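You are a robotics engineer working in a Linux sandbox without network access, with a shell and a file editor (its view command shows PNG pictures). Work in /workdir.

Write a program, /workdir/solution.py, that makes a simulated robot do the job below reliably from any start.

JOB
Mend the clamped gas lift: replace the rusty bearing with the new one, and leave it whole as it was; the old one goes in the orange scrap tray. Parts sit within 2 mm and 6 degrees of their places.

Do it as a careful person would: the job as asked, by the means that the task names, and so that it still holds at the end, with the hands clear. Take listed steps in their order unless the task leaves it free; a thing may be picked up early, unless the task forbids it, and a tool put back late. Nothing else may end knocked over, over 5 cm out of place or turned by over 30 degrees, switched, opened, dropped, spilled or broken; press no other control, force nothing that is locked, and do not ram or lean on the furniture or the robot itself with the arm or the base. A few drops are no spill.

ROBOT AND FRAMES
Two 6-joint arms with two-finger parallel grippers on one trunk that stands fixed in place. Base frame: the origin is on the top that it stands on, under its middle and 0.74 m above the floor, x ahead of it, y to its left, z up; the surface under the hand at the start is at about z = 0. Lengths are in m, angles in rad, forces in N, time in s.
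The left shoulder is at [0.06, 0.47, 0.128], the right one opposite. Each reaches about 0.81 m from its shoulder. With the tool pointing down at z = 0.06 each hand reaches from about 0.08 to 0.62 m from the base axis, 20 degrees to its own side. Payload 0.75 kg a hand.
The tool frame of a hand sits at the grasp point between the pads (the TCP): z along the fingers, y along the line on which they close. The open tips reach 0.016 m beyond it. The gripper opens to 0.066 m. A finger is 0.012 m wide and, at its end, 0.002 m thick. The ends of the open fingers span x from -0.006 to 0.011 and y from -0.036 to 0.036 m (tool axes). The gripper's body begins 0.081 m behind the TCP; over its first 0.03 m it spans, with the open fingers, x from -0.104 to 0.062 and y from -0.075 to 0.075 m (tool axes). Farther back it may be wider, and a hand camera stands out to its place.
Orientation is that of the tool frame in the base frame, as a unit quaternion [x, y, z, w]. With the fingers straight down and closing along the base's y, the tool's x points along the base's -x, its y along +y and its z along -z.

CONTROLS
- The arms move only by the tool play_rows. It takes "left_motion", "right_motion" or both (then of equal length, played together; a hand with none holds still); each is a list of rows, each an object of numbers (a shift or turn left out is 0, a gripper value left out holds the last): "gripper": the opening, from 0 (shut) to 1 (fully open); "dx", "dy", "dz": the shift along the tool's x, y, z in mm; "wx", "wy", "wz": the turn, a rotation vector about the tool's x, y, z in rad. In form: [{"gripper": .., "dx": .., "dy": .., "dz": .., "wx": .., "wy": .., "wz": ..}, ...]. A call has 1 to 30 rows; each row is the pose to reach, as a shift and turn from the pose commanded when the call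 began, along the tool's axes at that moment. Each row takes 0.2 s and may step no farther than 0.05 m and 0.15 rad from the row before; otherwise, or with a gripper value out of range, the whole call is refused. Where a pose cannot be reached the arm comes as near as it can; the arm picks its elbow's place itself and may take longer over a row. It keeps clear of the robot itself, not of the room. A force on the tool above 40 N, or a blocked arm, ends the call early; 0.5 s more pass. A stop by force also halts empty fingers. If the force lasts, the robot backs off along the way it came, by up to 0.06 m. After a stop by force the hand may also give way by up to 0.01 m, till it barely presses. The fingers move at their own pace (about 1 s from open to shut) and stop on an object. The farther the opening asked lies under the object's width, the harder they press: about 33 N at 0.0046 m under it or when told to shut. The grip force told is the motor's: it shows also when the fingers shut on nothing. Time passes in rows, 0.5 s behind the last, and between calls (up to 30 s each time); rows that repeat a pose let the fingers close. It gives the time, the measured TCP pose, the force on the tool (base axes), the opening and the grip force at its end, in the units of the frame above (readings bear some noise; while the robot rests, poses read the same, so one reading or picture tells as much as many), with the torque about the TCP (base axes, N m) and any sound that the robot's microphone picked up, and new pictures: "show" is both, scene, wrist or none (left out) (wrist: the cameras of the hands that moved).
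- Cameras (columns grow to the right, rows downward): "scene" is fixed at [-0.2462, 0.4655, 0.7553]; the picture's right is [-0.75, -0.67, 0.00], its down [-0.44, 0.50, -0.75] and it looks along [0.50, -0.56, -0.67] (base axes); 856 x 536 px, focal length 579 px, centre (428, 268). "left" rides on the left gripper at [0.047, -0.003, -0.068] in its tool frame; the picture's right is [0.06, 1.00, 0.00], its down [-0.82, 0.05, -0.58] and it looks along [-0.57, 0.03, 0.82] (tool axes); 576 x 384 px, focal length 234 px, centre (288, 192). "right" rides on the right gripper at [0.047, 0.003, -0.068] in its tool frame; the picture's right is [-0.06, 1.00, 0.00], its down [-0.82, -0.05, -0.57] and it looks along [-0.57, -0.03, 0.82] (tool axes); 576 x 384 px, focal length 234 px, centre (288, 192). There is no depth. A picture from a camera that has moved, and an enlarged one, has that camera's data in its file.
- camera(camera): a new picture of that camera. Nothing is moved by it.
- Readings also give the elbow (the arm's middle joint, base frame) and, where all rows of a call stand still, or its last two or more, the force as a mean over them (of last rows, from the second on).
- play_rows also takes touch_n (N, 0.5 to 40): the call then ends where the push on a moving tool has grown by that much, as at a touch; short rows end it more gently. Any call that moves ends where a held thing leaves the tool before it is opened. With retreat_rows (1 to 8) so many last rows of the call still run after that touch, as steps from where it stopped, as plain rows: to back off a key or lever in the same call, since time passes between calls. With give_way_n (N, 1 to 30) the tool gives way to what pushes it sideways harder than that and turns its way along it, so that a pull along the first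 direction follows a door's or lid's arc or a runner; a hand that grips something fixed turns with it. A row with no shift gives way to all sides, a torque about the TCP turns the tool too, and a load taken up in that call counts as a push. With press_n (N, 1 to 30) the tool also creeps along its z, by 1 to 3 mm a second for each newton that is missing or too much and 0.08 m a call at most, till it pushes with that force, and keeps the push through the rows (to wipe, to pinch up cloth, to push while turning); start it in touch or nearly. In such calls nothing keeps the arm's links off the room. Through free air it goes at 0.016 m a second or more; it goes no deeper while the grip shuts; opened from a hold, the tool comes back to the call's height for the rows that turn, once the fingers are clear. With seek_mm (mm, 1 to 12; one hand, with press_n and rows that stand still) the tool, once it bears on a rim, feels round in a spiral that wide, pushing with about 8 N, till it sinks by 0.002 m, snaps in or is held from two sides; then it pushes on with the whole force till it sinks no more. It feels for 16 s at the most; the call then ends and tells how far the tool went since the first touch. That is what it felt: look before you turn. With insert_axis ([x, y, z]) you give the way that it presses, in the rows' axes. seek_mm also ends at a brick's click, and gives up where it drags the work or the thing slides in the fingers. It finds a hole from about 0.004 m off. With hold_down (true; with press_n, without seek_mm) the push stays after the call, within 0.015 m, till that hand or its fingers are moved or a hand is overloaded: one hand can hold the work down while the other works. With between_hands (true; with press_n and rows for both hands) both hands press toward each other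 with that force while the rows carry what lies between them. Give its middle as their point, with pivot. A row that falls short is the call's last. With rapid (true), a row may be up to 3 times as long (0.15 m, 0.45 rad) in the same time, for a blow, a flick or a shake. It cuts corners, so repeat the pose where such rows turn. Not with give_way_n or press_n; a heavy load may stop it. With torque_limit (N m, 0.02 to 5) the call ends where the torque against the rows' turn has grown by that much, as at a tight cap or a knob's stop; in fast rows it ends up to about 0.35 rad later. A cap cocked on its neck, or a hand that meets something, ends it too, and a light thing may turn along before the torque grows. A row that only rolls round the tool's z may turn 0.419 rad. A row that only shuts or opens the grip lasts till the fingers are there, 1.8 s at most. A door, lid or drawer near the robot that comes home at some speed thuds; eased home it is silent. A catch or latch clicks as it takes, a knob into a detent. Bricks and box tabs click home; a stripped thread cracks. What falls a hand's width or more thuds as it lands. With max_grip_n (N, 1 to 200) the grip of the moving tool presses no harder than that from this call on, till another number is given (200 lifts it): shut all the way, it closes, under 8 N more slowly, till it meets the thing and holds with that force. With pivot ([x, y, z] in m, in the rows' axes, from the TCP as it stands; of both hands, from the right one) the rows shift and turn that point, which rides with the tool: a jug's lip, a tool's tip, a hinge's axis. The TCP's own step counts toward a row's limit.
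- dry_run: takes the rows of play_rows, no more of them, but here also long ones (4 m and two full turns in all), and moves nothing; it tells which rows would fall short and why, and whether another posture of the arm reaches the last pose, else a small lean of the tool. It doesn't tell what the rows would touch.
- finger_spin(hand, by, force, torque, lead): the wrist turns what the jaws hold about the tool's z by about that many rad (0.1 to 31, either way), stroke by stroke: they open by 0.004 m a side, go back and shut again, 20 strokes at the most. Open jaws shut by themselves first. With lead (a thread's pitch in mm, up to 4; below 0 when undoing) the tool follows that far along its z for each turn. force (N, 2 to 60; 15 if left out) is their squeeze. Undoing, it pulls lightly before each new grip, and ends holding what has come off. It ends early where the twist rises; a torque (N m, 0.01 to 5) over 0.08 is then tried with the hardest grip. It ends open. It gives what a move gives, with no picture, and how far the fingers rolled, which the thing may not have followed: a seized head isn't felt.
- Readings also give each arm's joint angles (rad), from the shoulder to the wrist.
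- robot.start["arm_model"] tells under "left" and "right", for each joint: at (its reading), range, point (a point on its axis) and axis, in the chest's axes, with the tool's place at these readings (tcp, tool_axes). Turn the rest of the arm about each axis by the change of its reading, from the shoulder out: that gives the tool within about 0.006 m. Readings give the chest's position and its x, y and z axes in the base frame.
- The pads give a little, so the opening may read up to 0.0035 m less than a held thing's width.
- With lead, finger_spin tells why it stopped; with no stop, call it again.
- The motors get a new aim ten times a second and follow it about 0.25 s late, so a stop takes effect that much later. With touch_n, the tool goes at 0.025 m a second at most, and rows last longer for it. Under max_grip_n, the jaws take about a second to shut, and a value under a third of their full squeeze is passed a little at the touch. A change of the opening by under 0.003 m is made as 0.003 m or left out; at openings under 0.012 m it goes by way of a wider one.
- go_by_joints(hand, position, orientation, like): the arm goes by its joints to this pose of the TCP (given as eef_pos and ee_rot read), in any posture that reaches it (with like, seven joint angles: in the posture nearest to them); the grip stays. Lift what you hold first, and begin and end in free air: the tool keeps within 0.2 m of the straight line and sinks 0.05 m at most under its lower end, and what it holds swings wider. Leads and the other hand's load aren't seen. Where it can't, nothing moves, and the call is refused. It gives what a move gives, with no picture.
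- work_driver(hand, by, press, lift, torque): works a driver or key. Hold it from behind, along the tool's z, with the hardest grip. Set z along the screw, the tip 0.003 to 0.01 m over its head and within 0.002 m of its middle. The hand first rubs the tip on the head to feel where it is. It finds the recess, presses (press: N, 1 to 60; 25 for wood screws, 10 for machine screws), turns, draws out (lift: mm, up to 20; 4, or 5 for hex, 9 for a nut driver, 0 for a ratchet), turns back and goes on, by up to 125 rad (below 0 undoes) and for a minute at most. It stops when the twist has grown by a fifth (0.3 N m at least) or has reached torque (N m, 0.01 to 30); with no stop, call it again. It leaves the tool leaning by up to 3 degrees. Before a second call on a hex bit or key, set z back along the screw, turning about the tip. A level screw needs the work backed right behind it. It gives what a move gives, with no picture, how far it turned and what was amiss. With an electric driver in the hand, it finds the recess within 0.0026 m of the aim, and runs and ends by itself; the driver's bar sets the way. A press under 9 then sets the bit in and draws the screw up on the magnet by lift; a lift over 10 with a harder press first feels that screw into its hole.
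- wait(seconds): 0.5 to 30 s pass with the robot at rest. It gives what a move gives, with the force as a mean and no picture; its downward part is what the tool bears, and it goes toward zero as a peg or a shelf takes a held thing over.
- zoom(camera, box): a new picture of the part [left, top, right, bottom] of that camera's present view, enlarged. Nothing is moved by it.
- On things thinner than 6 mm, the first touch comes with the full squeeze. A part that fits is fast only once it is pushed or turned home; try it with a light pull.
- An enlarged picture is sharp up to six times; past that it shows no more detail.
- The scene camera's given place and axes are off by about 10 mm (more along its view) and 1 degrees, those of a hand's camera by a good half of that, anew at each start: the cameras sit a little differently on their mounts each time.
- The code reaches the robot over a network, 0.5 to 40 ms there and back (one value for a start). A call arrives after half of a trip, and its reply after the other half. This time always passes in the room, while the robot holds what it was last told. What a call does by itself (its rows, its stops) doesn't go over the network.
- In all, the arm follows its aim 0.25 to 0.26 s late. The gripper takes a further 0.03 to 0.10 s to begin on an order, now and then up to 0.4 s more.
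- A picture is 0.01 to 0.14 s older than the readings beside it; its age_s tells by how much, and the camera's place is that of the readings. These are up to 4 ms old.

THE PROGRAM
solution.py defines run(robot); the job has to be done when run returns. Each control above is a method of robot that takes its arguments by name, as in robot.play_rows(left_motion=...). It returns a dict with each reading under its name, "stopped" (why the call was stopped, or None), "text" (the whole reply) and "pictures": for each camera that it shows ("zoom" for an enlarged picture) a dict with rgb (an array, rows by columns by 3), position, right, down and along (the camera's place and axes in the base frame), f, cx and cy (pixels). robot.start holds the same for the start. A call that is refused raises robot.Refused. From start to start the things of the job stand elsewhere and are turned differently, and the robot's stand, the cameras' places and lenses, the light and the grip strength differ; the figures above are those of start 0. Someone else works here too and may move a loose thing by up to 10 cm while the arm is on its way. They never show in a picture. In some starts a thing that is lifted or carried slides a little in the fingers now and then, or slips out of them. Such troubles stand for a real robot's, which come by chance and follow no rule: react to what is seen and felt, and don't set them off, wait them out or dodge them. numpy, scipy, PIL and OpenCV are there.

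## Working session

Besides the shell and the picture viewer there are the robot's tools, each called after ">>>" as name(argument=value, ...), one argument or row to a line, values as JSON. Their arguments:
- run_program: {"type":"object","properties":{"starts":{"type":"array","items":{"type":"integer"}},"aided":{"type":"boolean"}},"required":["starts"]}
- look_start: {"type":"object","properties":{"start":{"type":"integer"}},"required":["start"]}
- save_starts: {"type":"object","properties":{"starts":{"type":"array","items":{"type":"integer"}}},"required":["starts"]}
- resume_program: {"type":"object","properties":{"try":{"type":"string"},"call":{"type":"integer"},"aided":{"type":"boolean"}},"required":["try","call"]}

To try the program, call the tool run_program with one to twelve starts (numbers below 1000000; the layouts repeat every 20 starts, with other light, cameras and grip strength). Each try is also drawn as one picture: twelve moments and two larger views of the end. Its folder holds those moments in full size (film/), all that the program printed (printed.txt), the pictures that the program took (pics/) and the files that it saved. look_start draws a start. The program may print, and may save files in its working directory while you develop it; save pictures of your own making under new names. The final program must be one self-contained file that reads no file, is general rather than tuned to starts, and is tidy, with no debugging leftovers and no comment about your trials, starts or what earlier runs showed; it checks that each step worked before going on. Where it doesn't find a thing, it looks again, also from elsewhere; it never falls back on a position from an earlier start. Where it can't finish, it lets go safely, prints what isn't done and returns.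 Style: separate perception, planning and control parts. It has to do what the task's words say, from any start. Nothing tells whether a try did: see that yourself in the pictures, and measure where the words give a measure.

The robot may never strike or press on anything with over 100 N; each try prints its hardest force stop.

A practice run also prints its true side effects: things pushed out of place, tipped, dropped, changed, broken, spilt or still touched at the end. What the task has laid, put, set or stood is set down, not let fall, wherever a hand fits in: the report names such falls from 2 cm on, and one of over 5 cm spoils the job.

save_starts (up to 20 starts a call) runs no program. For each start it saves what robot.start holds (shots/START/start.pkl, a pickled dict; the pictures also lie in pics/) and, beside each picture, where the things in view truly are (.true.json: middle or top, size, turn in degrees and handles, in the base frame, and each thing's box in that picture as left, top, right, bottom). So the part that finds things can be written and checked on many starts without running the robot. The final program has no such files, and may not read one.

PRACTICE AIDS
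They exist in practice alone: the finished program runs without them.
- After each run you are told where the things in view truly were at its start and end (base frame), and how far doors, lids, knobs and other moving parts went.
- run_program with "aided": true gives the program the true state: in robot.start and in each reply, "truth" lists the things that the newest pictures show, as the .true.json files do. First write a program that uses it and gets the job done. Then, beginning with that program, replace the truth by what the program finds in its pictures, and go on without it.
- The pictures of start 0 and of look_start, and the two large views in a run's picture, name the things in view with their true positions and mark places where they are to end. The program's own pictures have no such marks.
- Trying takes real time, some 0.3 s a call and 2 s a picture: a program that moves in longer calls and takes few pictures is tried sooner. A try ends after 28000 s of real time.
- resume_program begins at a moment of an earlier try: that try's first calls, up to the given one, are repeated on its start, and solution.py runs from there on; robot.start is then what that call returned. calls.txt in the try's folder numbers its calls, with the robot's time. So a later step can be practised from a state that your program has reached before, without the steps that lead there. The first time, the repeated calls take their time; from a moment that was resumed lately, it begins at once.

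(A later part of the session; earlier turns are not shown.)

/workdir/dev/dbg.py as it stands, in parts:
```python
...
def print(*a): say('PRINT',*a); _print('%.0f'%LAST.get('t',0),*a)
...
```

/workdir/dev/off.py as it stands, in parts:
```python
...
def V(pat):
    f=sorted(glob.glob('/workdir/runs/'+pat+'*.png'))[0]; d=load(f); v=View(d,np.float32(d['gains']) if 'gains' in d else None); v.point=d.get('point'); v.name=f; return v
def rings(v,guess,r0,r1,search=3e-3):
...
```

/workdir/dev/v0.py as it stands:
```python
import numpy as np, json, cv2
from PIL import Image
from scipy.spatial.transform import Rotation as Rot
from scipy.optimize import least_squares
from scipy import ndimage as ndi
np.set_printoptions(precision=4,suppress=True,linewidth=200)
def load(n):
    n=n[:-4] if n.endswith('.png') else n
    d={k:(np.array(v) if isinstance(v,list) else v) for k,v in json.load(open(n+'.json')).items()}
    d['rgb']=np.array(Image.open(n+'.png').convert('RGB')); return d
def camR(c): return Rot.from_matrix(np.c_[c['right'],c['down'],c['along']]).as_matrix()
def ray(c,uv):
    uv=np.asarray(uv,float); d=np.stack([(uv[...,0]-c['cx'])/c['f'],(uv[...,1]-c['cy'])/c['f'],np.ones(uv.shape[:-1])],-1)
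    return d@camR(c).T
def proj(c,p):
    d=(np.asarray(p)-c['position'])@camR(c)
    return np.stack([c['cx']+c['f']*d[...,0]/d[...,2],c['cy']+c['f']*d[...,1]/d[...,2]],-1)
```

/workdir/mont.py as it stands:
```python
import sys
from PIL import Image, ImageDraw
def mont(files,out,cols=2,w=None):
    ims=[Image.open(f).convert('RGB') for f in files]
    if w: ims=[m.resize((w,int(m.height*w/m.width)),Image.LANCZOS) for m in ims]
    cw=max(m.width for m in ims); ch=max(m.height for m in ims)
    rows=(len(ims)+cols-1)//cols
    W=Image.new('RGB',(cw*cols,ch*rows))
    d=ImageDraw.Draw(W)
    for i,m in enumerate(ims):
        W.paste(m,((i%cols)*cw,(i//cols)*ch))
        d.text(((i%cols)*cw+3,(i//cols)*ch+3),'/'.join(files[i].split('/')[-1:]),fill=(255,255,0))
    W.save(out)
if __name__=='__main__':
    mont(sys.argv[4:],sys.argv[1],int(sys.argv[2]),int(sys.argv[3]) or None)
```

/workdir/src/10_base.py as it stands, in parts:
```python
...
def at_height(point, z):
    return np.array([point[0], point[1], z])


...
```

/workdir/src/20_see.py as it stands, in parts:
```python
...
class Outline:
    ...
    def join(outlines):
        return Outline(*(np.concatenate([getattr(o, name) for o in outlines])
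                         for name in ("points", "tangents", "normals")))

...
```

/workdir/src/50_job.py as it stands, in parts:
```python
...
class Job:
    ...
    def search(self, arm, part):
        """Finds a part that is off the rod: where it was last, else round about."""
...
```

```bash
cd /workdir; cat dev/dbg.py dev/lg.sh dev/off.py dev/ed.py dev/b2.py dev/lay.py; ls runs | tail -30
```

```text
# ===== debugging hooks =====
import json, time, traceback
from PIL import Image
np.set_printoptions(precision=3,suppress=True,linewidth=200)
N=[0]; LAST={}; DEPTH=[0]; STEP=['']
def mm(v): return (np.asarray(v)*1e3).round(1)
LOG=open('log.txt','w',buffering=1)
_print=print
def say(*a): _print('%6.1f #%d'%(LAST.get('t',0),LAST.get('n',0)),' '*DEPTH[0],*a,file=LOG)
def print(*a): say('PRINT',*a); _print('%.0f'%LAST.get('t',0),*a)
def keep(name,view,point=np.zeros(3)):
    N[0]+=1; n=f'{N[0]:03d}_{name}'
    Image.fromarray(view.rgb.astype('u1')).save(n+'.png',compress_level=1)
    json.dump(dict(position=view.position.tolist(),right=view.axes[:,0].tolist(),down=view.axes[:,1].tolist(),along=view.axes[:,2].tolist(),f=view.focal,cx=view.middle[0],cy=view.middle[1],point=point.tolist(),gains=view.gains.tolist()),open(n+'.json','w'))
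def show(x):
    if isinstance(x,Sighting): return f'<{mm(x.place)} tilt {np.degrees(np.arccos(min(1,x.axes[2,2]))):.1f} sh {x.share:.2f}>'
    if isinstance(x,Part): return x.name
    if isinstance(x,Arm): return x.side
    if isinstance(x,np.ndarray): return str(mm(x)) if x.shape==(3,) else ('az%.0f'%np.degrees(np.arctan2(*ahead(x)[1::-1])) if x.shape==(3,3) else (str(mm(x).tolist()) if x.ndim==2 and x.shape[1]==3 and len(x)<6 else ''))
    if isinstance(x,(bool,np.bool_)) or x is None: return str(x)
    if isinstance(x,float): return '%.3f'%x
    return ''
def trace(owner,name,enter=False,args=True):
    fn=owner[name] if isinstance(owner,dict) else getattr(owner,name)
    def w(*a,**k):
        s=' '.join(filter(None,map(show,a))) if args else ''
        if enter:
            say(name.upper(),s); DEPTH[0]+=1; old=STEP[0]; STEP[0]=name+''.join('_'+x.name.split()[0] for x in a if isinstance(x,Part))
        try: r=fn(*a,**k)
        finally:
            if enter: DEPTH[0]-=1; STEP[0]=old
        if not enter or r is not None: say(name,'' if enter else s,'->',show(r))
        return r
    if isinstance(owner,dict): owner[name]=w
    else: setattr(owner,name,w)
for n in 'find_round find_rectangle find_patch find_lift paint_share spot_part find_fingers'.split(): trace(globals(),n,args=n=='find_round')
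for n in [n for n in vars(Job) if not n.startswith('_') and n not in('obstacles','overviews','sight','stance','run','check_grip','level','berths','seated','persist')]: trace(Job,n,True)
trace(Job,'stance'); trace(Job,'seated'); trace(Job,'check_grip')
_look=Arm.look
def look(s,*a):
    v=_look(s,*a); keep(STEP[0],v,s.point); say(f'pic {N[0]} at',mm(s.point)); return v
Arm.look=look
_settle=Arm.settle
def settle(s,p,*a,**k):
    TRAIL[:]=[mm(p-s.point).tolist()]
    try: _settle(s,p,*a,**k)
    finally: say('settle',len(TRAIL)-1,str(TRAIL).replace(',',''),'bias',mm(s.bias))
TRAIL=[]
_move=Arm.move
def move(s,p,*a,**k):
    _move(s,p,*a,**k); TRAIL.append(mm(p-s.point).tolist())
Arm.move=move
Arm.settle=settle
_sink=Arm.sink
def sink(s,p,*a,**k):
    TRAIL[:]=[]; r=_sink(s,p,*a,**k); say('sink',r,str(TRAIL).replace(',',''),'off',mm(s.point-p),'at',mm(s.point),'F',LAST.get(s.side+'_ft_force')); return r
Arm.sink=sink
_grip=Arm.grip
def grip(s,*a,**k):
    _grip(s,*a,**k); say('grip',mm(s.opening),LAST[s.side+'_grip_force'],'at',mm(s.point))
Arm.grip=grip
_level=Arm.level
def level(s,*a):
    b=np.degrees(turn_of(s.lean.skew(s.angles))); r=_level(s,*a); say('level',b,'->',np.degrees(turn_of(s.lean.skew(s.angles)))); return r
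Arm.level=level
class Spy:
    def __init__(s,r): s.r=r; s.start=r.start; s.Refused=r.Refused; s.seen={}
    def __getattr__(s,name):
        def call(**k):
            r=getattr(s.r,name)(**k); n=LAST.get('n',0)+1
            LAST.update({a:b for a,b in r.items() if a not in('pictures','truth')}); LAST['n']=n
            odd={a:b for a,b in r.items() if (a=='stopped' and b) or 'sound' in a or 'reach' in a or 'heard' in a}
            if odd and name!='dry_run': say('!!',name,odd)
            for t in r.get('truth',None) or []:
                if 'centre' in t:
                    key=(t['name'],); sig=(*t['centre'],t['tilt']); old=s.seen.setdefault(key,[])
                    if sig not in old[-2:]: old.append(sig); say('      T',t['name'],t['centre'],'tilt',t['tilt'])
            return r
        return call
_run=run
def run(robot):
    try: _run(Spy(robot))
    except Exception: say(traceback.format_exc()); print('EXC',STEP[0],traceback.format_exc()[-250:])
    print('END cpu',round(time.process_time()))
#!/bin/bash
# lg.sh run t0 t1
awk -v a=$2 -v b=$3 '$1+0>=a && $1+0<=b' /workdir/runs/$1/log.txt | grep -v "paint_share\|T leaflet\|T orange\|T rubber" | sed 's/  */ /g' | cut -c1-${4:-210}
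import glob,time,sys
for f in sorted(glob.glob('/workdir/src/[1-3]*.py')): exec(open(f).read())
from v0 import load
from PIL import Image
np.set_printoptions(precision=2,suppress=True,linewidth=200)
def V(pat):
    f=sorted(glob.glob('/workdir/runs/'+pat+'*.png'))[0]; d=load(f); v=View(d,np.float32(d['gains']) if 'gains' in d else None); v.point=d.get('point'); v.name=f; return v
def rings(v,guess,r0,r1,search=3e-3):
    out=[]; step=.12e-3; grid=level_grid(guess,r1+search+1e-3,step); field=edge_field(v,grid,step); near=apart(grid,guess)<search
    for r in np.arange(r0,r1,step):
        o=Outline.circle(r,160); s=edge_scores(field,o.points,o.normals,step)*near; out.append((r,grid[np.unravel_index(s.argmax(),s.shape)],s.max()))
    for k in range(1,len(out)-1):
        if out[k][2]>max(out[k-1][2],out[k+1][2],.45):
            r,seen,sc=out[k]; p,_,sh=fit_outline(v,Outline.circle(r),seen,np.eye(3),(.25e-3,.2e-3),(1e-3,1e-3,3e-3),1e-6); d=v.position[2]-p[2]
            print('   r/d %.5f r@z %.2f'%(r/d,1e3*r/d*(v.position[2]-guess[2])),(v.position+(p-v.position)*(v.position[2]-guess[2])/d)*1e3,'%.2f %.2f'%(sc,sh))
def sub(f,a,b,n=1):
    s=open(f).read(); assert s.count(a)>=1,(f,a); open(f,'w').write(s.replace(a,b) if n==0 else s.replace(a,b,n))
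def between(f,a,b,new):
    s=open(f).read(); i=s.index(a); j=s.index(b,i) if b else len(s); open(f,'w').write(s[:i]+new+s[j:])
B,S,P,A,J=['/workdir/src/'+n for n in '10_base.py 20_see.py 30_plan.py 40_arm.py 50_job.py'.split()]
D='/workdir/dev/dbg.py'
from off import *
import re
from multiprocessing import Pool
PARTS={p.name.split()[0]:p for p in (CAP,BRASS,TUBE,RING,STEEL,RUSTY,NEW)}
def cases(run):
    L=open(f'/workdir/runs/{run}/log.txt').read().split('\n'); part=None; out=[]
    for i,l in enumerate(L):
        m=re.search(r'[A-Z_]{5,} (?:right|left) (\w+) (cap|washer|tube|ring|bearing)',l)
        if m: part=m.group(1)
        m=re.search(r'pic (\d+) at',l)
        if m: pic=int(m.group(1))
        m=re.search(r'find_round \[(.*?)\] ([\d.]+) ([\d.]+) -> <\[(.*?)\] tilt ([\d.]+) sh ([\d.]+)',l)
        if m:
            name=glob.glob(f'/workdir/runs/{run}/{pic:03d}_*.png')[0].split('/')[-1][:-4]
            if 'measure_lift' not in name: out.append((run,name,part,np.array(m.group(1).split(),float)*1e-3,float(m.group(2)),float(m.group(3)),np.array(m.group(4).split(),float),float(m.group(5)),float(m.group(6))))
    return out
def one(c):
    run,name,part,g,se,de,old,tilt,sh=c; p=PARTS[part]; v=V(run+'/'+name)
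    s=find_round(v,g,p.rims,p.paint,se,de,LEANING if tilt else UPRIGHT)
    return c,s,paint_share(v,p,s)
if __name__=='__main__':
    C=sum([cases(r.split('/')[-1]) for a in sys.argv[1:] for r in sorted(glob.glob('/workdir/runs/'+a+'*'))],[])
    R=Pool(4).map(one,C); lo={}
    for c,s,ps in R:
        lo.setdefault(c[2],[]).append((s.share,ps))
        if np.abs(s.place*1e3-c[6]).max()>0.8 or s.share<.6 or ps<.5: print(c[0],c[1],c[2],'guess z %.1f'%(c[3][2]*1e3),'old',c[6],c[7],c[8],'new',s.place*1e3,'%.0f %.2f %.2f'%(np.degrees(np.arccos(s.axes[2,2])),s.share,ps))
    for k,v in lo.items(): print(k,len(v),np.min(v,0))
import json,glob,numpy as np
def layout(i):
    T={}
    for f in glob.glob(f'/workdir/shots/{i}/pics/*.true.json'):
        for t in json.load(open(f))['things']:
            if 'centre' in t or t['name'] not in T: T[t['name']]=t
    return T
if __name__=='__main__':
  for i in range(20):
    T=layout(i)
    L=np.array(T['retaining cap']['centre'][:2]); B=L+[-.02,-.21]
    nb=T.get('new bearing'); tr=T.get('orange scrap tray'); lf=T.get('leaflet')
    print(i,L,'nb',None if nb is None else (((np.array(nb['centre'][:2])-B)*1e3).round(),nb['centre'][2],nb['tilt']),'tray',tr and ((tr.get('centre') or tr.get('top'))[:2],tr['yaw']),'leaf',lf and (lf['centre'][:2],lf['yaw']))
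018_start1
018_start2
018_start21
018_start22
019_start0
019_start1
019_start10
019_start11
019_start5
019_start6
019_start7
019_start8
020_start0
020_start2
020_start3
020_start4
020_start7
020_start9
021_start1
021_start10
021_start11
021_start14
021_start15
021_start2
021_start4
021_start5
021_start6
021_start7
021_start8
021_start9
```

```bash
cd /workdir; for s in 5 6 8 9 11; do echo "== $s"; cat runs/021_start$s/printed.txt | cut -c1-250; done; grep -n "SCRAP" runs/021_start6/log.txt | head
```

```text
== 5
238 EXC  File "solution.py", line 1237, in w
    try: r=fn(*a,**k)
           ~~^^^^^^^^
  File "solution.py", line 909, in measure_lift
    raise Failure(f"the {arm.side} hand can't measure the lift")
<run_path>.Failure: the left hand can't measure the lift

238 END cpu 5
== 6
273 A mishap with the rusty bearing: it has slipped out of the fingers
307 A mishap with the rusty bearing: the hand doesn't get to its place
340 A mishap with the rusty bearing: the hand doesn't get to its place
377 A mishap with the rusty bearing: it has slipped out of the fingers
401 A mishap with the rusty bearing: it isn't where it should be
424 A mishap with the rusty bearing: it found no way there; nothing moved
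424 EXC  198, in run
    self.persist(self.scrap, left, RUSTY)
    ~~~~~~~~~~~~^^^^^^^^^^^^^^^^^^^^^^^^^
  File "solution.py", line 1189, in persist
    raise Failure(f"the {part.name} can't be handled")
<run_path>.Failure: the rusty bearing can't be handled

424 END cpu 52
== 8
323 A mishap with the new bearing: stopped in row 8 (right hand): the force on the tool passed its limit at 58 N (the readings are from after the stop); the commanded pose is now the measured one
325 A mishap with the new bearing: stopped in row 2 (right hand): the force on the tool passed its limit at 54 N (the readings are from after the stop); the commanded pose is now the measured one
327 A mishap with the new bearing: stopped in row 2 (right hand): the force on the tool passed its limit at 56 N (the readings are from after the stop); the commanded pose is now the measured one
328 A mishap with the new bearing: stopped in row 2 (right hand): the force on the tool passed its limit at 64 N (the readings are from after the stop); the commanded pose is now the measured one
330 A mishap with the new bearing: stopped in row 2 (right hand): the force on the tool passed its limit at 47 N (the readings are from after the stop); the commanded pose is now the measured one
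378 A mishap with the new bearing: stopped in row 6 (right hand): the force on the tool passed its limit at 41 N (the readings are from after the stop); the commanded pose is now the measured one
378 EXC   1201, in run
    self.persist(self.mount, right, part)
    ~~~~~~~~~~~~^^^^^^^^^^^^^^^^^^^^^^^^^
  File "solution.py", line 1189, in persist
    raise Failure(f"the {part.name} can't be handled")
<run_path>.Failure: the new bearing can't be handled

378 END cpu 41
== 9
377 A mishap with the thrust washer: stopped in row 7 (right hand): the force on the tool passed its limit at 45 N (the readings are from after the stop); the commanded pose is now the measured one
404 A mishap with the thrust washer: stopped in row 7 (right hand): the force on the tool passed its limit at 45 N (the readings are from after the stop); the commanded pose is now the measured one
471 A mishap with the thrust washer: it doesn't sit in its place
508 A mishap with the thrust washer: it doesn't sit in its place
548 A mishap with the thrust washer: it doesn't sit in its place
593 A mishap with the thrust washer: it doesn't sit in its place
593 EXC  201, in run
    self.persist(self.mount, right, part)
    ~~~~~~~~~~~~^^^^^^^^^^^^^^^^^^^^^^^^^
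  File "solution.py", line 1189, in persist
    raise Failure(f"the {part.name} can't be handled")
<run_path>.Failure: the thrust washer can't be handled

593 END cpu 43
== 11
153 A mishap with the cushion ring: it has slipped out of the fingers
249 A mishap with the rusty bearing: stopped in row 16 (left hand): the arm was blocked (upper arm on something outside); the commanded pose is now the measured one
300 A mishap with the rusty bearing: stopped in row 23 (left hand): the arm was blocked (upper arm on something outside); the commanded pose is now the measured one
350 A mishap with the rusty bearing: stopped in row 23 (left hand): the arm was blocked (upper arm on something outside); the commanded pose is now the measured one
400 A mishap with the rusty bearing: stopped in row 24 (left hand): the arm was blocked (upper arm on something outside); the commanded pose is now the measured one
449 A mishap with the rusty bearing: stopped in row 23 (left hand): the arm was blocked (upper arm on something outside); the commanded pose is now the measured one
497 A mishap with the rusty bearing: stopped in row 23 (left hand): the arm was blocked (upper arm on something outside); the commanded pose is now the measured one
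497 EXC  198, in run
    self.persist(self.scrap, left, RUSTY)
    ~~~~~~~~~~~~^^^^^^^^^^^^^^^^^^^^^^^^^
  File "solution.py", line 1189, in persist
    raise Failure(f"the {part.name} can't be handled")
<run_path>.Failure: the rusty bearing can't be handled

497 END cpu 47
248: 247.1 #167  SCRAP left rusty bearing
284: 279.2 #190  SCRAP left rusty bearing
319: 307.1 #207  SCRAP left rusty bearing
358: 340.3 #228  SCRAP left rusty bearing
400: 376.7 #251  SCRAP left rusty bearing
432: 401.3 #265  SCRAP left rusty bearing
```

```bash
cd /workdir; dev/lg.sh 021_start6 246 425 230
```

```text
 247.1 #165 pic 35 at [303.8 3.1 247.7]
 247.1 #165 find_patch -> <[301.5 5.2 179. ] tilt 0.0 sh 0.93>
 247.1 #166 pic 36 at [303.8 3.1 247.7]
 247.1 #166 find_round [301.5 5.2 207. ] None 0.005 0.012 -> <[301.8 5. 206.6] tilt 0.0 sh 1.00>
 247.1 #167 pic 37 at [303.8 3.1 247.6]
 247.1 #167 find_rectangle -> <[302. 5.5 7. ] tilt 0.5 sh 0.86>
 247.1 #167 level [0.004 1.675 0. ] -> [-0.123 1.716 0. ]
 247.1 #167 SCRAP left rusty bearing
 247.1 #167 FETCH left rusty bearing
 247.1 #167 TAKE_OFF left rusty bearing
 249.0 #168 HOVER left rusty bearing [301.8 4.9 178.6] az-83
 250.6 #169 settle 1 [[-0.1 0.8 -54.9] [1.7 -0.7 1.0]] bias [ 0.6 -0.3 0.4]
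 250.6 #170 pic 38 at [300.3 5. 193.2]
 250.6 #170 find_round [301.8 4.9 178.6] 0.006 0.008 -> <[301.9 5.1 179.1] tilt 0.0 sh 0.96>
 250.6 #170 hover -> <[301.9 5.1 179.1] tilt 0.0 sh 0.96>
 250.6 #170 GRASP left rusty bearing [301.9 5.1 179.1] az-83 False
 259.6 #177 settle 7 [[1.5 1.1 -18.1] [-2.1 -0.2 2.5] [1.8 -0.2 2.3] [-2.4 1.9 -4.3] [-0.7 0.7 -1.8] [-0.3 1.1 -2.1] [0.2 0.8 -1.4] [-0.1 0.4 -0.3]] bias [0.1 0.6 0.4]
 261.4 #178 T thrust washer [0.3, 0.0, 0.171] tilt 1
 261.4 #178 T rusty bearing [0.3, 0.0, 0.177] tilt 1
 261.4 #178 grip 23.7 26.5 at [302.4 6. 175.3]
 261.4 #178 grasp -> [301.8 6.1 175.1]
 264.7 #179 T rusty bearing [0.302, 0.0, 0.22] tilt 1
 264.7 #180 pic 39 at [303.8 5.4 219.5]
 264.7 #180 find_round [303.4 6. 222.8] 0.005 0.005 -> <[303.6 4.8 222.6] tilt 0.0 sh 0.79>
 264.7 #180 check_grip left -> [ 2.4 0.2 -2. ]
 264.7 #180 FIND_TRAY left
 264.7 #180 SPOT left
 264.7 #180 find_patch -> <[302.7 287.2 22.4] tilt 0.0 sh 0.81>
 264.7 #180 spot -> <[302.7 287.2 22.4] tilt 0.0 sh 0.81>
 269.2 #181 T rusty bearing [0.201, 0.368, 0.248] tilt 3
 269.2 #182 pic 40 at [199.4 364.4 251.5]
 269.2 #182 find_patch -> <[266.4 247.9 22.4] tilt 0.0 sh 0.81>
 269.2 #183 stance left [266.4 247.9 3.6] 0.035 rusty bearing -> az-67
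 271.8 #184 !! play_rows {'stopped': 'stopped in row 8 (left hand): the held thing left the tool; the commanded pose is now the measured one', 'heard': 'thud'}
 271.8 #184 T rusty bearing [0.268, 0.246, 0.008] tilt 0
 272.6 #185 PRINT A mishap with the rusty bearing: it has slipped out of the fingers
 272.6 #185 RECOVER left rusty bearing
 275.0 #187 LOOK_ON_ROD left rusty bearing
 279.2 #190 pic 41 at [301.9 5.6 227.8]
 279.2 #190 find_round [301.8 4.9 195.1] 0.004 0.019 -> <[301.4 6.9 188.6] tilt 0.0 sh 0.88>
 279.2 #190 SCRAP left rusty bearing
 279.2 #190 FETCH left rusty bearing
 279.2 #190 PICK_UP left rusty bearing
 279.2 #190 SEARCH left rusty bearing
 282.3 #192 pic 42 at [268.9 247.6 248.3]
 282.3 #192 spot_part -> [[266.8, 244.8, 5.6], [243.5, 231.7, 5.6], [284.3, 311.9, 5.6], [338.2, 278.4, 5.6]]
 282.3 #193 pic 43 at [268.9 247.6 248.3]
 282.3 #193 find_round [266.8 244.8 5.6] 0.005 0.020 -> <[266.9 245.8 11.2] tilt 3.6 sh 1.00>
 282.3 #194 stance left [267. 245.6 1.6] 0.035 rusty bearing -> az-67
 287.7 #197 pic 44 at [267.8 245.5 67.8]
 287.7 #197 find_round [267. 245.6 5.6] 0.020 0.020 -> <[270.4 245.1 12.6] tilt 1.0 sh 0.99>
 287.7 #197 HOVER left rusty bearing [270.4 245.1 12.6] az-67
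 295.7 #198 settle 1 [[2.5 -0.3 -40.2] [0.8 -0.7 -0.2]] bias [0.4 0.4 0.3]
 295.7 #199 pic 45 at [269.9 245.2 28.2]
 295.7 #199 find_round [270.4 245.1 12.6] 0.006 0.008 -> <[272.5 244.6 13.7] tilt 0.0 sh 1.00>
 295.7 #199 hover -> <[272.5 244.6 13.7] tilt 0.0 sh 1.00>
 295.7 #199 GRASP left rusty bearing [272.5 244.6 13.7] az-67 False
 297.6 #200 T rusty bearing [0.268, 0.246, 0.007] tilt 0
 300.3 #202 T rusty bearing [0.267, 0.246, 0.007] tilt 0
 301.6 #203 T rusty bearing [0.267, 0.245, 0.007] tilt 0
 303.0 #204 T rusty bearing [0.266, 0.246, 0.009] tilt 3
 304.4 #205 T rusty bearing [0.266, 0.245, 0.008] tilt 1
 305.7 #206 T rusty bearing [0.265, 0.245, 0.009] tilt 3
 307.1 #207 T rusty bearing [0.264, 0.245, 0.01] tilt 4
 307.1 #207 settle 8 [[2.2 0.3 -18.5] [-3.1 0.7 -5.1] [-5.4 1.5 -3.9] [-6.2 2.0 -4.5] [-6.7 3.0 -4.2] [-5.4 2.0 -4.1] [-6.0 2.2 -4.0] [-4.3 2.3 -4.0] [-3.8 2.2 -3.9]] bias [-12. 7.5 -12. ]
 307.1 #207 PRINT A mishap with the rusty bearing: the hand doesn't get to its place
 307.1 #207 RECOVER left rusty bearing
 307.1 #207 SCRAP left rusty bearing
 307.1 #207 FETCH left rusty bearing
 307.1 #207 PICK_UP left rusty bearing
 307.1 #207 SEARCH left rusty bearing
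 309.9 #208 T rusty bearing [0.252, 0.248, 0.008] tilt 0
 309.9 #209 pic 46 at [253.8 253.8 235.4]
 309.9 #209 spot_part -> [[250.1, 248.4, 5.6], [274.0, 199.2, 5.6], [222.0, 232.9, 5.6], [269.8, 313.0, 5.6]]
 309.9 #210 pic 47 at [253.8 253.8 235.4]
 309.9 #210 find_round [250.1 248.4 5.6] 0.005 0.020 -> <[250.6 248.5 11.7] tilt 3.6 sh 1.00>
 309.9 #211 stance left [250.7 248.1 1.6] 0.035 rusty bearing -> az-79
 315.3 #214 pic 48 at [240.6 253.5 54.9]
 315.3 #214 find_round [250.7 248.1 5.6] 0.020 0.020 -> <[256.2 245.4 14.6] tilt 2.0 sh 0.97>
 315.3 #214 HOVER left rusty bearing [256.2 245.4 14.6] az-79
 324.6 #215 T rusty bearing [0.254, 0.247, 0.007] tilt 0
 325.8 #216 T rusty bearing [0.254, 0.246, 0.008] tilt 0
 326.9 #217 T rusty bearing [0.254, 0.247, 0.008] tilt 0
 329.2 #219 settle 5 [[15.7 -8.1 -25.3] [7.0 -3.3 6.2] [6.6 -2.8 6.9] [6.4 -4.1 7.4] [2.5 -1.2 3.3] [1.5 -0.3 1.7]] bias [-1.2 1.3 -0.5]
 329.2 #220 pic 49 at [255.2 244.8 28.4]
 329.2 #220 find_round [256.2 245.4 14.6] 0.006 0.008 -> <[259.2 245. 14.8] tilt 0.0 sh 1.00>
 329.2 #220 hover -> <[259.2 245. 14.8] tilt 0.0 sh 1.00>
 329.2 #220 GRASP left rusty bearing [259.2 245. 14.8] az-79 False
 331.1 #221 T rusty bearing [0.254, 0.247, 0.007] tilt 0
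 332.5 #222 T rusty bearing [0.253, 0.247, 0.007] tilt 0
 336.6 #225 T rusty bearing [0.252, 0.247, 0.012] tilt 7
 337.8 #226 T rusty bearing [0.252, 0.247, 0.009] tilt 3
 339.2 #227 T rusty bearing [0.251, 0.247, 0.012] tilt 6
 340.3 #228 settle 8 [[3.8 1.2 -17.5] [-2.3 1.3 -4.8] [-3.8 2.1 -3.9] [-4.4 2.1 -3.9] [-5.7 2.9 -3.5] [-2.7 1.8 -3.4] [-4.4 2.3 -3.5] [-2.3 1.7 -3.3] [-2.3 1.7 -3.2]] bias [-12. 8.2 -12. ]
 340.3 #228 PRINT A mishap with the rusty bearing: the hand doesn't get to its place
 340.3 #228 RECOVER left rusty bearing
 340.3 #228 SCRAP left rusty bearing
 340.3 #228 FETCH left rusty bearing
 340.3 #228 PICK_UP left rusty bearing
 340.3 #228 SEARCH left rusty bearing
 343.1 #229 T rusty bearing [0.237, 0.251, 0.008] tilt 0
 343.1 #230 pic 50 at [239.8 255.8 237.6]
 343.1 #230 spot_part -> [[236.5, 251.0, 5.6], [218.1, 231.2, 5.6], [256.3, 314.6, 5.6], [307.2, 286.3, 5.6]]
 343.1 #231 pic 51 at [239.8 255.8 237.6]
 343.1 #231 find_round [236.5 251. 5.6] 0.005 0.020 -> <[236. 251.1 11.2] tilt 3.6 sh 1.00>
 343.1 #232 stance left [236.1 250.7 1.6] 0.035 rusty bearing -> az-91
 348.9 #235 pic 52 at [225.2 257.7 56. ]
 348.9 #235 find_round [236.1 250.7 5.6] 0.020 0.020 -> <[242.1 246.7 16. ] tilt 2.6 sh 1.00>
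 348.9 #235 HOVER left rusty bearing [242.1 246.7 16. ] az-91
 358.6 #236 T rusty bearing [0.237, 0.251, 0.007] tilt 0
 363.2 #240 settle 5 [[16.9 -11.0 -25.0] [6.6 -6.2 8.1] [5.5 -4.4 6.9] [2.4 -1.3 4.3] [2.0 -0.9 3.9] [1.2 -1.1 2.2]] bias [-3.6 1.5 -0.3]
 363.2 #241 pic 53 at [241.1 247. 29.2]
 363.2 #241 find_round [242.1 246.7 16. ] 0.006 0.008 -> <[243.4 249.2 15.2] tilt 0.0 sh 1.00>
 363.2 #241 hover -> <[243.4 249.2 15.2] tilt 0.0 sh 1.00>
 363.2 #241 GRASP left rusty bearing [243.4 249.2 15.2] az-91 False
 367.9 #244 T rusty bearing [0.237, 0.252, 0.007] tilt 0
 369.2 #245 T rusty bearing [0.237, 0.252, 0.008] tilt 1
 370.6 #246 T rusty bearing [0.237, 0.252, 0.008] tilt 2
 372.0 #247 T rusty bearing [0.236, 0.252, 0.01] tilt 3
 373.2 #248 T rusty bearing [0.236, 0.252, 0.009] tilt 3
 374.3 #249 T rusty bearing [0.235, 0.253, 0.009] tilt 2
 374.3 #249 settle 8 [[2.3 3.2 -17.9] [-0.4 1.7 -4.8] [-2.8 2.9 -3.3] [-3.6 3.0 -3.0] [-3.7 2.6 -3.0] [-3.3 1.9 -3.2] [-2.4 1.3 -3.2] [-2.5 1.3 -3.1] [-2.1 1.2 -3.0]] bias [-12. 8.7 -12. ]
 375.8 #250 !! play_rows {'stopped': 'stopped in row 3 (left hand): the held thing left the tool; the commanded pose is now the measured one'}
 375.8 #250 T rusty bearing [0.234, 0.272, 0.008] tilt 1
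 376.7 #251 T rusty bearing [0.233, 0.272, 0.007] tilt 0
 376.7 #251 PRINT A mishap with the rusty bearing: it has slipped out of the fingers
 376.7 #251 RECOVER left rusty bearing
 376.7 #251 SCRAP left rusty bearing
 376.7 #251 FETCH left rusty bearing
 376.7 #251 PICK_UP left rusty bearing
 376.7 #251 SEARCH left rusty bearing
 379.9 #252 T rusty bearing [0.225, 0.277, 0.008] tilt 0
 379.9 #253 pic 54 at [224.6 259. 238.7]
 379.9 #253 spot_part -> [[226.1, 276.2, 5.6], [203.4, 264.9, 5.6], [241.7, 323.1, 5.6], [246.0, 212.4, 5.6]]
 379.9 #254 pic 55 at [224.5 259. 238.7]
 379.9 #254 find_round [226.1 276.2 5.6] 0.005 0.020 -> <[225.1 276.6 12. ] tilt 1.0 sh 1.00>
 379.9 #255 stance left [225.3 276.6 1.6] 0.035 rusty bearing -> az-104
 386.0 #258 pic 56 at [213.4 284.3 53.9]
 386.0 #258 find_round [225.3 276.6 5.6] 0.020 0.020 -> <[230.1 271.7 17.2] tilt 3.3 sh 0.91>
 386.0 #258 HOVER left rusty bearing [230.1 271.7 17.2] az-104
 395.5 #259 T rusty bearing [0.229, 0.27, 0.007] tilt 0
 396.7 #260 T rusty bearing [0.23, 0.268, 0.007] tilt 0
 397.8 #261 T rusty bearing [0.231, 0.268, 0.007] tilt 0
 398.9 #262 T rusty bearing [0.231, 0.267, 0.007] tilt 0
 400.1 #263 T rusty bearing [0.232, 0.267, 0.007] tilt 0
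 401.3 #264 T rusty bearing [0.234, 0.266, 0.007] tilt 0
 401.3 #264 settle 6 [[16.7 -12.7 -21.7] [5.0 -2.7 0.7] [4.0 -1.4 0.8] [3.1 -0.3 0.8] [2.8 -0.0 0.8] [2.0 0.3 1.0] [0.6 0.8 0.6]] bias [ -2.6 7.2 -10.4]
 401.3 #265 pic 57 at [229.7 270.2 32. ]
 401.3 #265 find_round [230.1 271.7 17.2] 0.006 0.008 -> <[235.4 268.6 8.3] tilt 0.0 sh 0.29>
 401.3 #265 PRINT A mishap with the rusty bearing: it isn't where it should be
 401.3 #265 RECOVER left rusty bearing
 401.3 #265 SCRAP left rusty bearing
 401.3 #265 FETCH left rusty bearing
 401.3 #265 PICK_UP left rusty bearing
 401.3 #265 SEARCH left rusty bearing
 405.0 #266 T rusty bearing [0.228, 0.271, 0.008] tilt 0
 405.0 #267 pic 58 at [223. 282.5 239.7]
 405.0 #267 spot_part -> [[226.7, 268.1, 5.6], [192.5, 235.4, 5.6], [203.9, 253.9, 5.6], [240.9, 315.1, 5.6]]
 405.0 #268 pic 59 at [223. 282.5 239.7]
 405.0 #268 find_round [226.7 268.1 5.6] 0.005 0.020 -> <[226.1 268.4 11.9] tilt 4.0 sh 1.00>
 405.0 #271 stance left [226.4 267.8 1.6] 0.035 rusty bearing -> az-21
 416.1 #276 pic 60 at [224.1 275.7 55.6]
 416.1 #276 find_round [226.4 267.8 5.6] 0.020 0.020 -> <[232. 282.9 8.8] tilt 3.9 sh 1.00>
 416.1 #276 HOVER left rusty bearing [232. 282.9 8.8] az-21
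 424.2 #277 !! play_rows {'left hand out of reach, approached as far as the arm can': "row 2 (row 2: the arm would meet the robot's body; short by 0.004 m and 0.0 rad)"}
 424.2 #277 settle 0 [[7.8 7.2 -31.8]] bias [ -2.6 7.2 -10.4]
 424.2 #277 PRINT A mishap with the rusty bearing: it found no way there; nothing moved
 424.2 #277 Traceback (most recent call last):
 424.2 #277 PRINT EXC 198, in run
 424.2 #277 PRINT END cpu 52
```

```bash
cd /workdir; ls runs/021_start6 | grep -v "^[0-9]"; for s in 1 2 4 7 9 10 14 15; do echo "== $s"; grep -n "seated\|doesn't sit" -B1 runs/021_start$s/log.txt | grep "hover ->" | sed 's/  */ /g' | awk '{printf "%s ", $7}'; echo;  grep "TAKE_OFF" -A12 runs/021_start$s/log.txt | grep "hover ->" | sed 's/  */ /g' | awk '{printf "%s ", $7}'; echo; done; dev/lg.sh 021_start11 238 250
```

```text
calls.txt
film
film.png
log.txt
pics
printed.txt
solution.py
== 1


== 2


== 4


== 7


== 9


== 10


== 14


== 15


 240.0 #172 settle 4 [[-0.3 1.3 -17.5] [-1.7 -0.8 0.7] [-0.1 -0.4 -1.7] [-0.3 -1.2 2.5] [-0.2 -0.3 -0.6]] bias [-1.3 -0.5 -0.4]
 241.6 #173 T thrust washer [0.3, -0.1, 0.171] tilt 0
 241.6 #173 T rusty bearing [0.3, -0.1, 0.177] tilt 1
 241.6 #173 grip 23.8 21.0 at [303.7 -92.5 172.1]
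 241.6 #173 grasp -> [302.4 -92.5 171.2]
 244.9 #174 T rusty bearing [0.299, -0.1, 0.219] tilt 2
 244.9 #175 pic 42 at [301.5 -92. 214.2]
 244.9 #175 find_round [302.5 -91.8 218.6] 0.005 0.005 -> <[301.5 -93.1 217. ] tilt 0.0 sh 0.84>
 244.9 #175 check_grip left -> [ 2.6 0.1 -1.4]
 244.9 #175 FIND_TRAY left
 244.9 #175 SPOT left
 244.9 #175 find_patch -> <[158.8 111.2 22.4] tilt 0.0 sh 1.00>
 244.9 #175 spot -> <[158.8 111.2 22.4] tilt 0.0 sh 1.00>
 248.7 #176 !! play_rows {'stopped': 'stopped in row 16 (left hand): the arm was blocked (upper arm on something outside); the commanded pose is now the measured one'}
 248.7 #176 T rusty bearing [0.131, 0.207, 0.246] tilt 2
 249.4 #177 T rusty bearing [0.131, 0.207, 0.246] tilt 3
 249.4 #177 PRINT A mishap with the rusty bearing: stopped in row 16 (left hand): the arm was blocked (upper arm on something outside); the commanded pose is now the measured one
 249.4 #177 RECOVER left rusty bearing
 249.4 #177 LAY_ASIDE left
```

```bash
cd /workdir; grep -n "thrust washer" runs/021_start9/log.txt | grep -v " T " | head -12; dev/lg.sh 021_start9 425 472
```

```text
181: 186.5 #121  REMOVE right thrust washer
182: 186.5 #121   TAKE_OFF right thrust washer
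183: 191.8 #122    HOVER right thrust washer [ 249.6 -104.3  184.1] az83
189: 193.3 #124    GRASP right thrust washer [ 249.8 -104.3  182.4] az83 False
352: 347.5 #230  MOUNT right thrust washer
353: 347.5 #230   seated thrust washer -> False
354: 347.5 #230   FETCH right thrust washer
355: 347.5 #230    PICK_UP right thrust washer
356: 347.5 #230     SEARCH right thrust washer
363: 351.8 #234     stance right [ -50.8 -195.9   -0.1] 0.038 thrust washer -> az132
367: 357.3 #237     HOVER right thrust washer [ -52.1 -194.7    4. ] az132
373: 365.6 #239     GRASP right thrust washer [ -52.7 -194.5    4.6] az132 True
 432.5 #277 sink False [[0.6 1.5 0.4] [-0.8 0.3 -0.2] [-0.5 -0.2 0.0] [-0.0 -0.6 0.3] [0.1 -1.0 -2.5] [-0.0 -1.4 -6.4]] off [ 0. 1.4 13.2] at [ -50.5 -191.5 2.9] F [6.7, -18.9, 25.8]
 436.2 #280 settle 3 [[-0.0 -1.4 2.5] [0.2 -0.8 1.9] [0.6 -0.8 1.3] [-0.0 0.4 1.4]] bias [ 0.2 -1.8 1.2]
 439.1 #282 grip 25.5 27.7 at [ -50.6 -192.2 3.3]
 439.1 #282 grasp -> [ -50.5 -192.8 2.9]
 441.0 #283 T thrust washer [-0.053, -0.193, 0.027] tilt 0
 441.0 #283 pick_up -> True
 441.0 #283 THREAD right
 447.0 #284 T thrust washer [0.25, -0.103, 0.252] tilt 1
 447.0 #285 pic 63 at [ 249.9 -108.5 251.7]
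 447.0 #285 find_round [ 249.8 -107.9 256.2] 0.005 0.005 -> <[ 250. -107.3 253.6] tilt 0.0 sh 0.74>
 447.0 #285 check_grip right -> [ 1.9 -0. -1. ]
 448.6 #286 T thrust washer [0.249, -0.103, 0.218] tilt 1
 449.8 #287 T thrust washer [0.25, -0.103, 0.218] tilt 1
 449.8 #287 settle 2 [[-0.4 3.0 -34.5] [0.6 1.6 -1.0] [0.5 1.4 -0.6]] bias [ 0.6 -0.7 0.6]
 449.8 #288 T thrust washer [0.25, -0.1, 0.172] tilt 1
 449.8 #288 pic 64 at [ 248.9 -107.8 217.6]
 449.8 #288 find_round [ 248.9 -106.9 222.3] 0.005 0.005 -> <[ 249.1 -106.6 219.5] tilt 0.0 sh 0.76>
 449.8 #288 check_grip right -> [ 1.9 -0. -1. ]
 451.3 #289 T thrust washer [0.25, -0.102, 0.213] tilt 1
 453.6 #291 T thrust washer [0.251, -0.1, 0.212] tilt 1
 454.7 #292 T thrust washer [0.25, -0.1, 0.172] tilt 1
 454.7 #292 T thrust washer [0.251, -0.101, 0.211] tilt 1
 454.7 #292 settle 4 [[0.5 2.3 -5.4] [0.3 1.0 -0.2] [0.2 1.0 -0.1] [-0.7 -0.5 0.5] [-0.3 -0.4 0.9]] bias [ 0.6 -0.2 0.8]
 456.3 #293 T thrust washer [0.25, -0.101, 0.207] tilt 1
 457.6 #294 T thrust washer [0.25, -0.1, 0.172] tilt 1
 457.6 #294 T thrust washer [0.25, -0.1, 0.204] tilt 1
 459.0 #295 sink True [[0.3 0.5 0.8] [0.1 -0.6 -0.2] [0.0 -0.7 -2.5]] off [-0. 0.7 2.5] at [ 249.4 -104.8 203.8] F [-1.4, 0.5, 1.0]
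 460.9 #296 T thrust washer [0.25, -0.1, 0.198] tilt 1
 463.1 #297 T thrust washer [0.25, -0.1, 0.172] tilt 1
 463.1 #297 T thrust washer [0.25, -0.1, 0.191] tilt 1
 465.2 #298 T thrust washer [0.25, -0.1, 0.185] tilt 1
 466.9 #299 T thrust washer [0.25, -0.1, 0.172] tilt 1
 466.9 #299 T new bearing [0.25, -0.1, 0.177] tilt 1
 466.9 #299 T thrust washer [0.25, -0.1, 0.182] tilt 1
 466.9 #299 sink True [[0.4 -0.7 -1.1] [0.3 -0.7 -1.3] [0.4 -0.9 -1.9] [0.5 -0.8 -2.1]] off [-0.5 0.8 2.1] at [ 249. -104.7 181.4] F [0.8, 2.7, -2.4]
 468.3 #300 T thrust washer [0.25, -0.1, 0.171] tilt 1
 468.3 #300 T new bearing [0.25, -0.1, 0.176] tilt 1
 468.3 #300 T thrust washer [0.25, -0.1, 0.181] tilt 1
 469.4 #301 HOVER right thrust washer [ 249.6 -104.3 184.1] az83
 470.6 #302 settle 1 [[-0.4 2.7 18.3] [-0.6 1.1 -0.2]] bias [ 1.3 -1.3 0.8]
 470.6 #303 pic 65 at [ 250.3 -106.3 199.1]
 470.6 #303 find_round [ 249.6 -104.3 184.1] 0.006 0.008 -> <[ 249.7 -104.2 184.2] tilt 0.0 sh 0.89>
 470.6 #303 hover -> <[ 249.7 -104.2 184.2] tilt 0.0 sh 0.89>
 470.6 #303 seated thrust washer -> False
 470.6 #303 PRINT A mishap with the thrust washer: it doesn't sit in its place
 470.6 #303 RECOVER right thrust washer
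```

```bash
cd /workdir; cat > dev/seat.py <<'E'
import re,sys,glob
for run in sorted(glob.glob('/workdir/runs/'+sys.argv[1]+'*')):
    L=open(run+'/log.txt').read().split('\n'); part=None; out={}; top=None
    for l in L:
        m=re.search(r'(TAKE_OFF|THREAD|PICK_UP|MOUNT|REMOVE|SCRAP) (right|left)( \w+)?',l)
        if m:
            if m.group(1) in('MOUNT','REMOVE','SCRAP'): part=m.group(3).strip()
            top=m.group(1)
        m=re.search(r'HOVER.*\[(.*?)\]',l)
        if m: g=float(m.group(1).split()[2])
        m=re.search(r'hover -> <\[(.*?)\].*sh (\S+)>',l)
        if m and top in('TAKE_OFF','THREAD'): out.setdefault(part,[]).append(('o' if top=='TAKE_OFF' else 'm')+'%.1f'%(float(m.group(1).split()[2])-g))
    print(run[-11:],' | '.join(k[:5]+' '+' '.join(v) for k,v in out.items()))
E
python3 dev/seat.py 021;python3 dev/seat.py 020
```

```text
/021_start1 
021_start10 
021_start11 
021_start14 
021_start15 
/021_start2 
/021_start4 
/021_start5 
/021_start6 
/021_start7 
/021_start8 
/021_start9 
/020_start0 
/020_start2 
/020_start3 
/020_start4 
/020_start7 
/020_start9 
```

```bash
cd /workdir; sed -i 's/(TAKE_OFF|THREAD|PICK_UP|MOUNT|REMOVE|SCRAP) (right|left)( \\w+)?/(TAKE_OFF|THREAD|PICK_UP|MOUNT|REMOVE|SCRAP) (right|left)( \\w+)?/' dev/seat.py; grep -n "TAKE_OFF\|hover ->" runs/021_start9/log.txt | head -5; python3 - <<'E'
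import re
l=" 470.6 #303       hover  -> <[ 249.7 -104.2  184.2] tilt 0.0 sh 0.89>"
print(re.search(r'hover\s+-> <\[(.*?)\].*sh (\S+)>',l))
E
grep -n "hover" runs/021_start9/log.txt | head -3; sed -i 's/hover -> </hover\\s+-> </' dev/seat.py;python3 dev/seat.py 021;python3 dev/seat.py 020
```

```text
46:  37.4 #29   TAKE_OFF right retaining cap
78:  68.7 #50   TAKE_OFF right brass washer
115: 110.4 #76   TAKE_OFF right outer tube
150: 149.9 #98   TAKE_OFF right cushion ring
182: 186.5 #121   TAKE_OFF right thrust washer
<re.Match object; span=(18, 69), match='hover  -> <[ 249.7 -104.2  184.2] tilt 0.0 sh 0.8>
52:  40.9 #32    hover  -> <[ 249.6 -104.3  216.1] tilt 0.0 sh 1.00>
85:  75.2 #53    hover  -> <[ 249.5 -104.3  200. ] tilt 0.0 sh 0.92>
121: 116.9 #79    hover  -> <[ 249.5 -104.   195.7] tilt 0.0 sh 1.00>
/021_start1 retai o1.0 m0.1 | brass o1.0 m0.5 | outer o0.7 m0.8 | cushi o1.3 m1.1 | thrus o0.0 m0.2 | rusty o0.0 | new m0.8
021_start10 retai o0.6 m0.1 | brass o2.9 m1.1 o1.6 m1.2 | outer o1.3 m1.0 | cushi o1.2 m1.2 | thrus o0.2 m0.9 | rusty o0.1 | new m2.0
021_start11 retai o0.6 | brass o1.4 | outer o1.1 | cushi o1.0 o1.1 | thrus o0.3 | rusty o0.6
021_start14 retai o1.0 m-0.4 | brass o2.6 m0.7 | outer o0.9 m0.8 | cushi o0.6 m0.7 | thrus o-0.1 m-0.2 | rusty o0.6 | new m0.8
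021_start15 retai o0.4 m0.0 | brass o2.5 m2.2 | outer o0.4 m0.3 | cushi o0.4 m0.4 | thrus o-0.3 m0.1 | rusty o0.3 | new m3.1
/021_start2 retai o0.7 m0.2 | brass o0.8 m0.7 | outer o0.7 m0.5 | cushi o0.6 o-0.2 m0.7 | thrus o0.0 m0.1 | rusty o-0.7 | new m1.6
/021_start4 retai o1.2 m-0.5 | brass o0.7 m0.7 | outer o0.6 m0.4 | cushi o0.4 m0.5 | thrus o-0.3 m0.1 | rusty o-0.1 | new m2.3
/021_start5 retai o1.0 | brass o1.2 | outer o0.4 | cushi o0.4 | thrus o0.1
/021_start6 retai o0.9 | brass o0.6 | outer o0.6 | cushi o0.6 | thrus o0.2 | rusty o0.5
/021_start7 retai o0.1 m0.7 | brass o1.6 m1.8 | outer o1.1 m0.9 | cushi o1.0 m1.8 | thrus o0.6 m0.8 | rusty o0.4 | new m4.0
/021_start8 retai o0.5 | brass o0.9 | outer o0.6 | cushi o0.6 | thrus o0.1 | rusty o0.6
/021_start9 retai o0.8 | brass o0.9 | outer o0.6 | cushi o0.7 | thrus o-1.7 m0.1 o-1.8 m-0.1 o-1.4 m-0.1 o0.2 m0.0 | rusty o0.3 | new m0.7
/020_start0 retai o0.4 m-0.2 | brass o1.4 m1.4 | outer o1.2 m1.0 | cushi o1.3 o0.0 m1.1 | thrus o0.8 m0.7 | rusty o0.2 | new m3.2
/020_start2 retai o0.4 | brass o1.2 | outer o1.0 | cushi o1.0 | thrus o-0.1 m0.3 | rusty o-1.0 | new m2.4
/020_start3 retai o0.7 m-0.1 | brass o1.0 m1.0 | outer o0.7 m0.6 | cushi o0.7 m2.6 o-1.1 m6.2 o-0.2 | thrus o-0.2 m0.2 | rusty o0.3 | new m0.8
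/020_start4 retai o0.4 | brass o1.2 | outer o0.8 | cushi o0.9 | thrus o0.1 m0.6 | rusty o0.2 | new m2.1
/020_start7 retai o0.8 | brass o1.1 | outer o0.5 | cushi o0.9 | thrus o-1.5 | rusty o0.2
/020_start9 retai o0.6 | brass o1.2 | outer o1.2 | cushi o1.2 m1.3 | thrus o0.7 m0.7 | rusty o0.3 | new m2.0
```

```bash
cd /workdir; ls runs/021_start7 | grep hover_new; ls runs/021_start15 | grep "hover_new\|hover_brass"; ls runs/021_start9 | grep "hover_thr"; ls runs/021_start14 | grep "hover_new\|hover_brass"
```

```text
045_hover_new.json
045_hover_new.png
048_hover_new.json
048_hover_new.png
019_hover_brass.json
019_hover_brass.png
047_hover_new.json
047_hover_new.png
050_hover_new.json
050_hover_new.png
075_hover_brass.json
075_hover_brass.png
079_hover_brass.json
079_hover_brass.png
082_hover_brass.json
082_hover_brass.png
027_hover_thrust.json
027_hover_thrust.png
054_hover_thrust.json
054_hover_thrust.png
058_hover_thrust.json
058_hover_thrust.png
062_hover_thrust.json
062_hover_thrust.png
065_hover_thrust.json
065_hover_thrust.png
067_hover_thrust.json
067_hover_thrust.png
071_hover_thrust.json
071_hover_thrust.png
073_hover_thrust.json
073_hover_thrust.png
077_hover_thrust.json
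077_hover_thrust.png
079_hover_thrust.json
079_hover_thrust.png
083_hover_thrust.json
083_hover_thrust.png
023_hover_brass.json
023_hover_brass.png
051_hover_new.json
051_hover_new.png
055_hover_new.json
055_hover_new.png
058_hover_new.json
058_hover_new.png
083_hover_brass.json
083_hover_brass.png
086_hover_brass.json
086_hover_brass.png
```

```bash
cd /workdir; python3 mont.py m.png 4 400 runs/021_start7/048_hover_new.png runs/021_start15/050_hover_new.png runs/021_start14/058_hover_new.png runs/021_start15/019_hover_brass.png runs/021_start15/082_hover_brass.png runs/021_start14/086_hover_brass.png runs/021_start9/027_hover_thrust.png runs/021_start9/065_hover_thrust.png; cd dev; cat > t1.py <<'E'
from off import *
for pat,g,r0,r1 in [('021_start7/048',None,11,14.5),('021_start15/050',None,11,14.5),('021_start14/058',None,11,14.5),('021_start15/019',None,10,13),('021_start15/082',None,10,13),('021_start14/086',None,10,13),('021_start9/027',None,13,15.5),('021_start9/065',None,13,15.5)]:
    v=V(pat); run,n=pat.split('/')
    import re
    L=open(f'/workdir/runs/{run}/log.txt').read()
    m=re.search(r'pic %d at.*\n.*find_round \[(.*?)\].*-> <\[(.*?)\]'%int(n),L)
    g=np.array(m.group(1).split(),float)*1e-3; s=np.array(m.group(2).split(),float)*1e-3
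    print(pat,g*1e3,s*1e3); rings(v,at_height(s,g[2]+.0007),r0*1e-3,r1*1e-3,1.5e-3)
E
python3 t1.py
```

```text
021_start7/048 [ 248.6 -103.8  178. ] [ 249.3 -103.4  182. ]
   r/d 0.13023 r@z 13.44 [ 249.22 -103.51  178.7 ] 0.70 0.92
021_start15/050 [ 304.4 -112.8  170.9] [ 304.2 -112.9  174. ]
   r/d 0.11193 r@z 13.25 [ 304.   -112.84  171.6 ] 0.78 0.92
   r/d 0.11350 r@z 13.43 [ 303.85 -112.68  171.6 ] 0.80 0.90
021_start14/058 [197.5  -0.4 181.6] [197.4  -0.4 182.4]
   r/d 0.10972 r@z 13.01 [197.4   -0.39 182.3 ] 0.73 0.92
   r/d 0.11499 r@z 13.64 [197.86   0.2  182.3 ] 0.76 0.88
021_start15/019 [ 304.4 -112.8  189.9] [ 304.1 -112.5  192.4]
   r/d 0.09846 r@z 11.84 [ 304.12 -112.46  190.6 ] 0.92 0.99
021_start15/082 [ 304.4 -112.8  189.9] [ 304.4 -112.2  192.1]
   r/d 0.09970 r@z 11.81 [ 304.45 -112.2   190.6 ] 0.92 0.96
021_start14/086 [197.5  -0.4 200.6] [198.   -0.6 201.3]
   r/d 0.10265 r@z 11.97 [197.82  -0.47 201.3 ] 0.92 0.93
021_start9/027 [ 249.6 -104.3  184.1] [ 249.8 -104.3  182.4]
   r/d 0.12625 r@z 14.10 [ 249.72 -104.29  184.8 ] 0.67 0.91
   r/d 0.12806 r@z 14.31 [ 249.95 -104.35  184.8 ] 0.66 0.86
021_start9/065 [ 249.6 -104.3  184.1] [ 249.7 -104.2  184.2]
   r/d 0.12735 r@z 14.14 [ 249.43 -104.29  184.8 ] 0.69 0.92
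```

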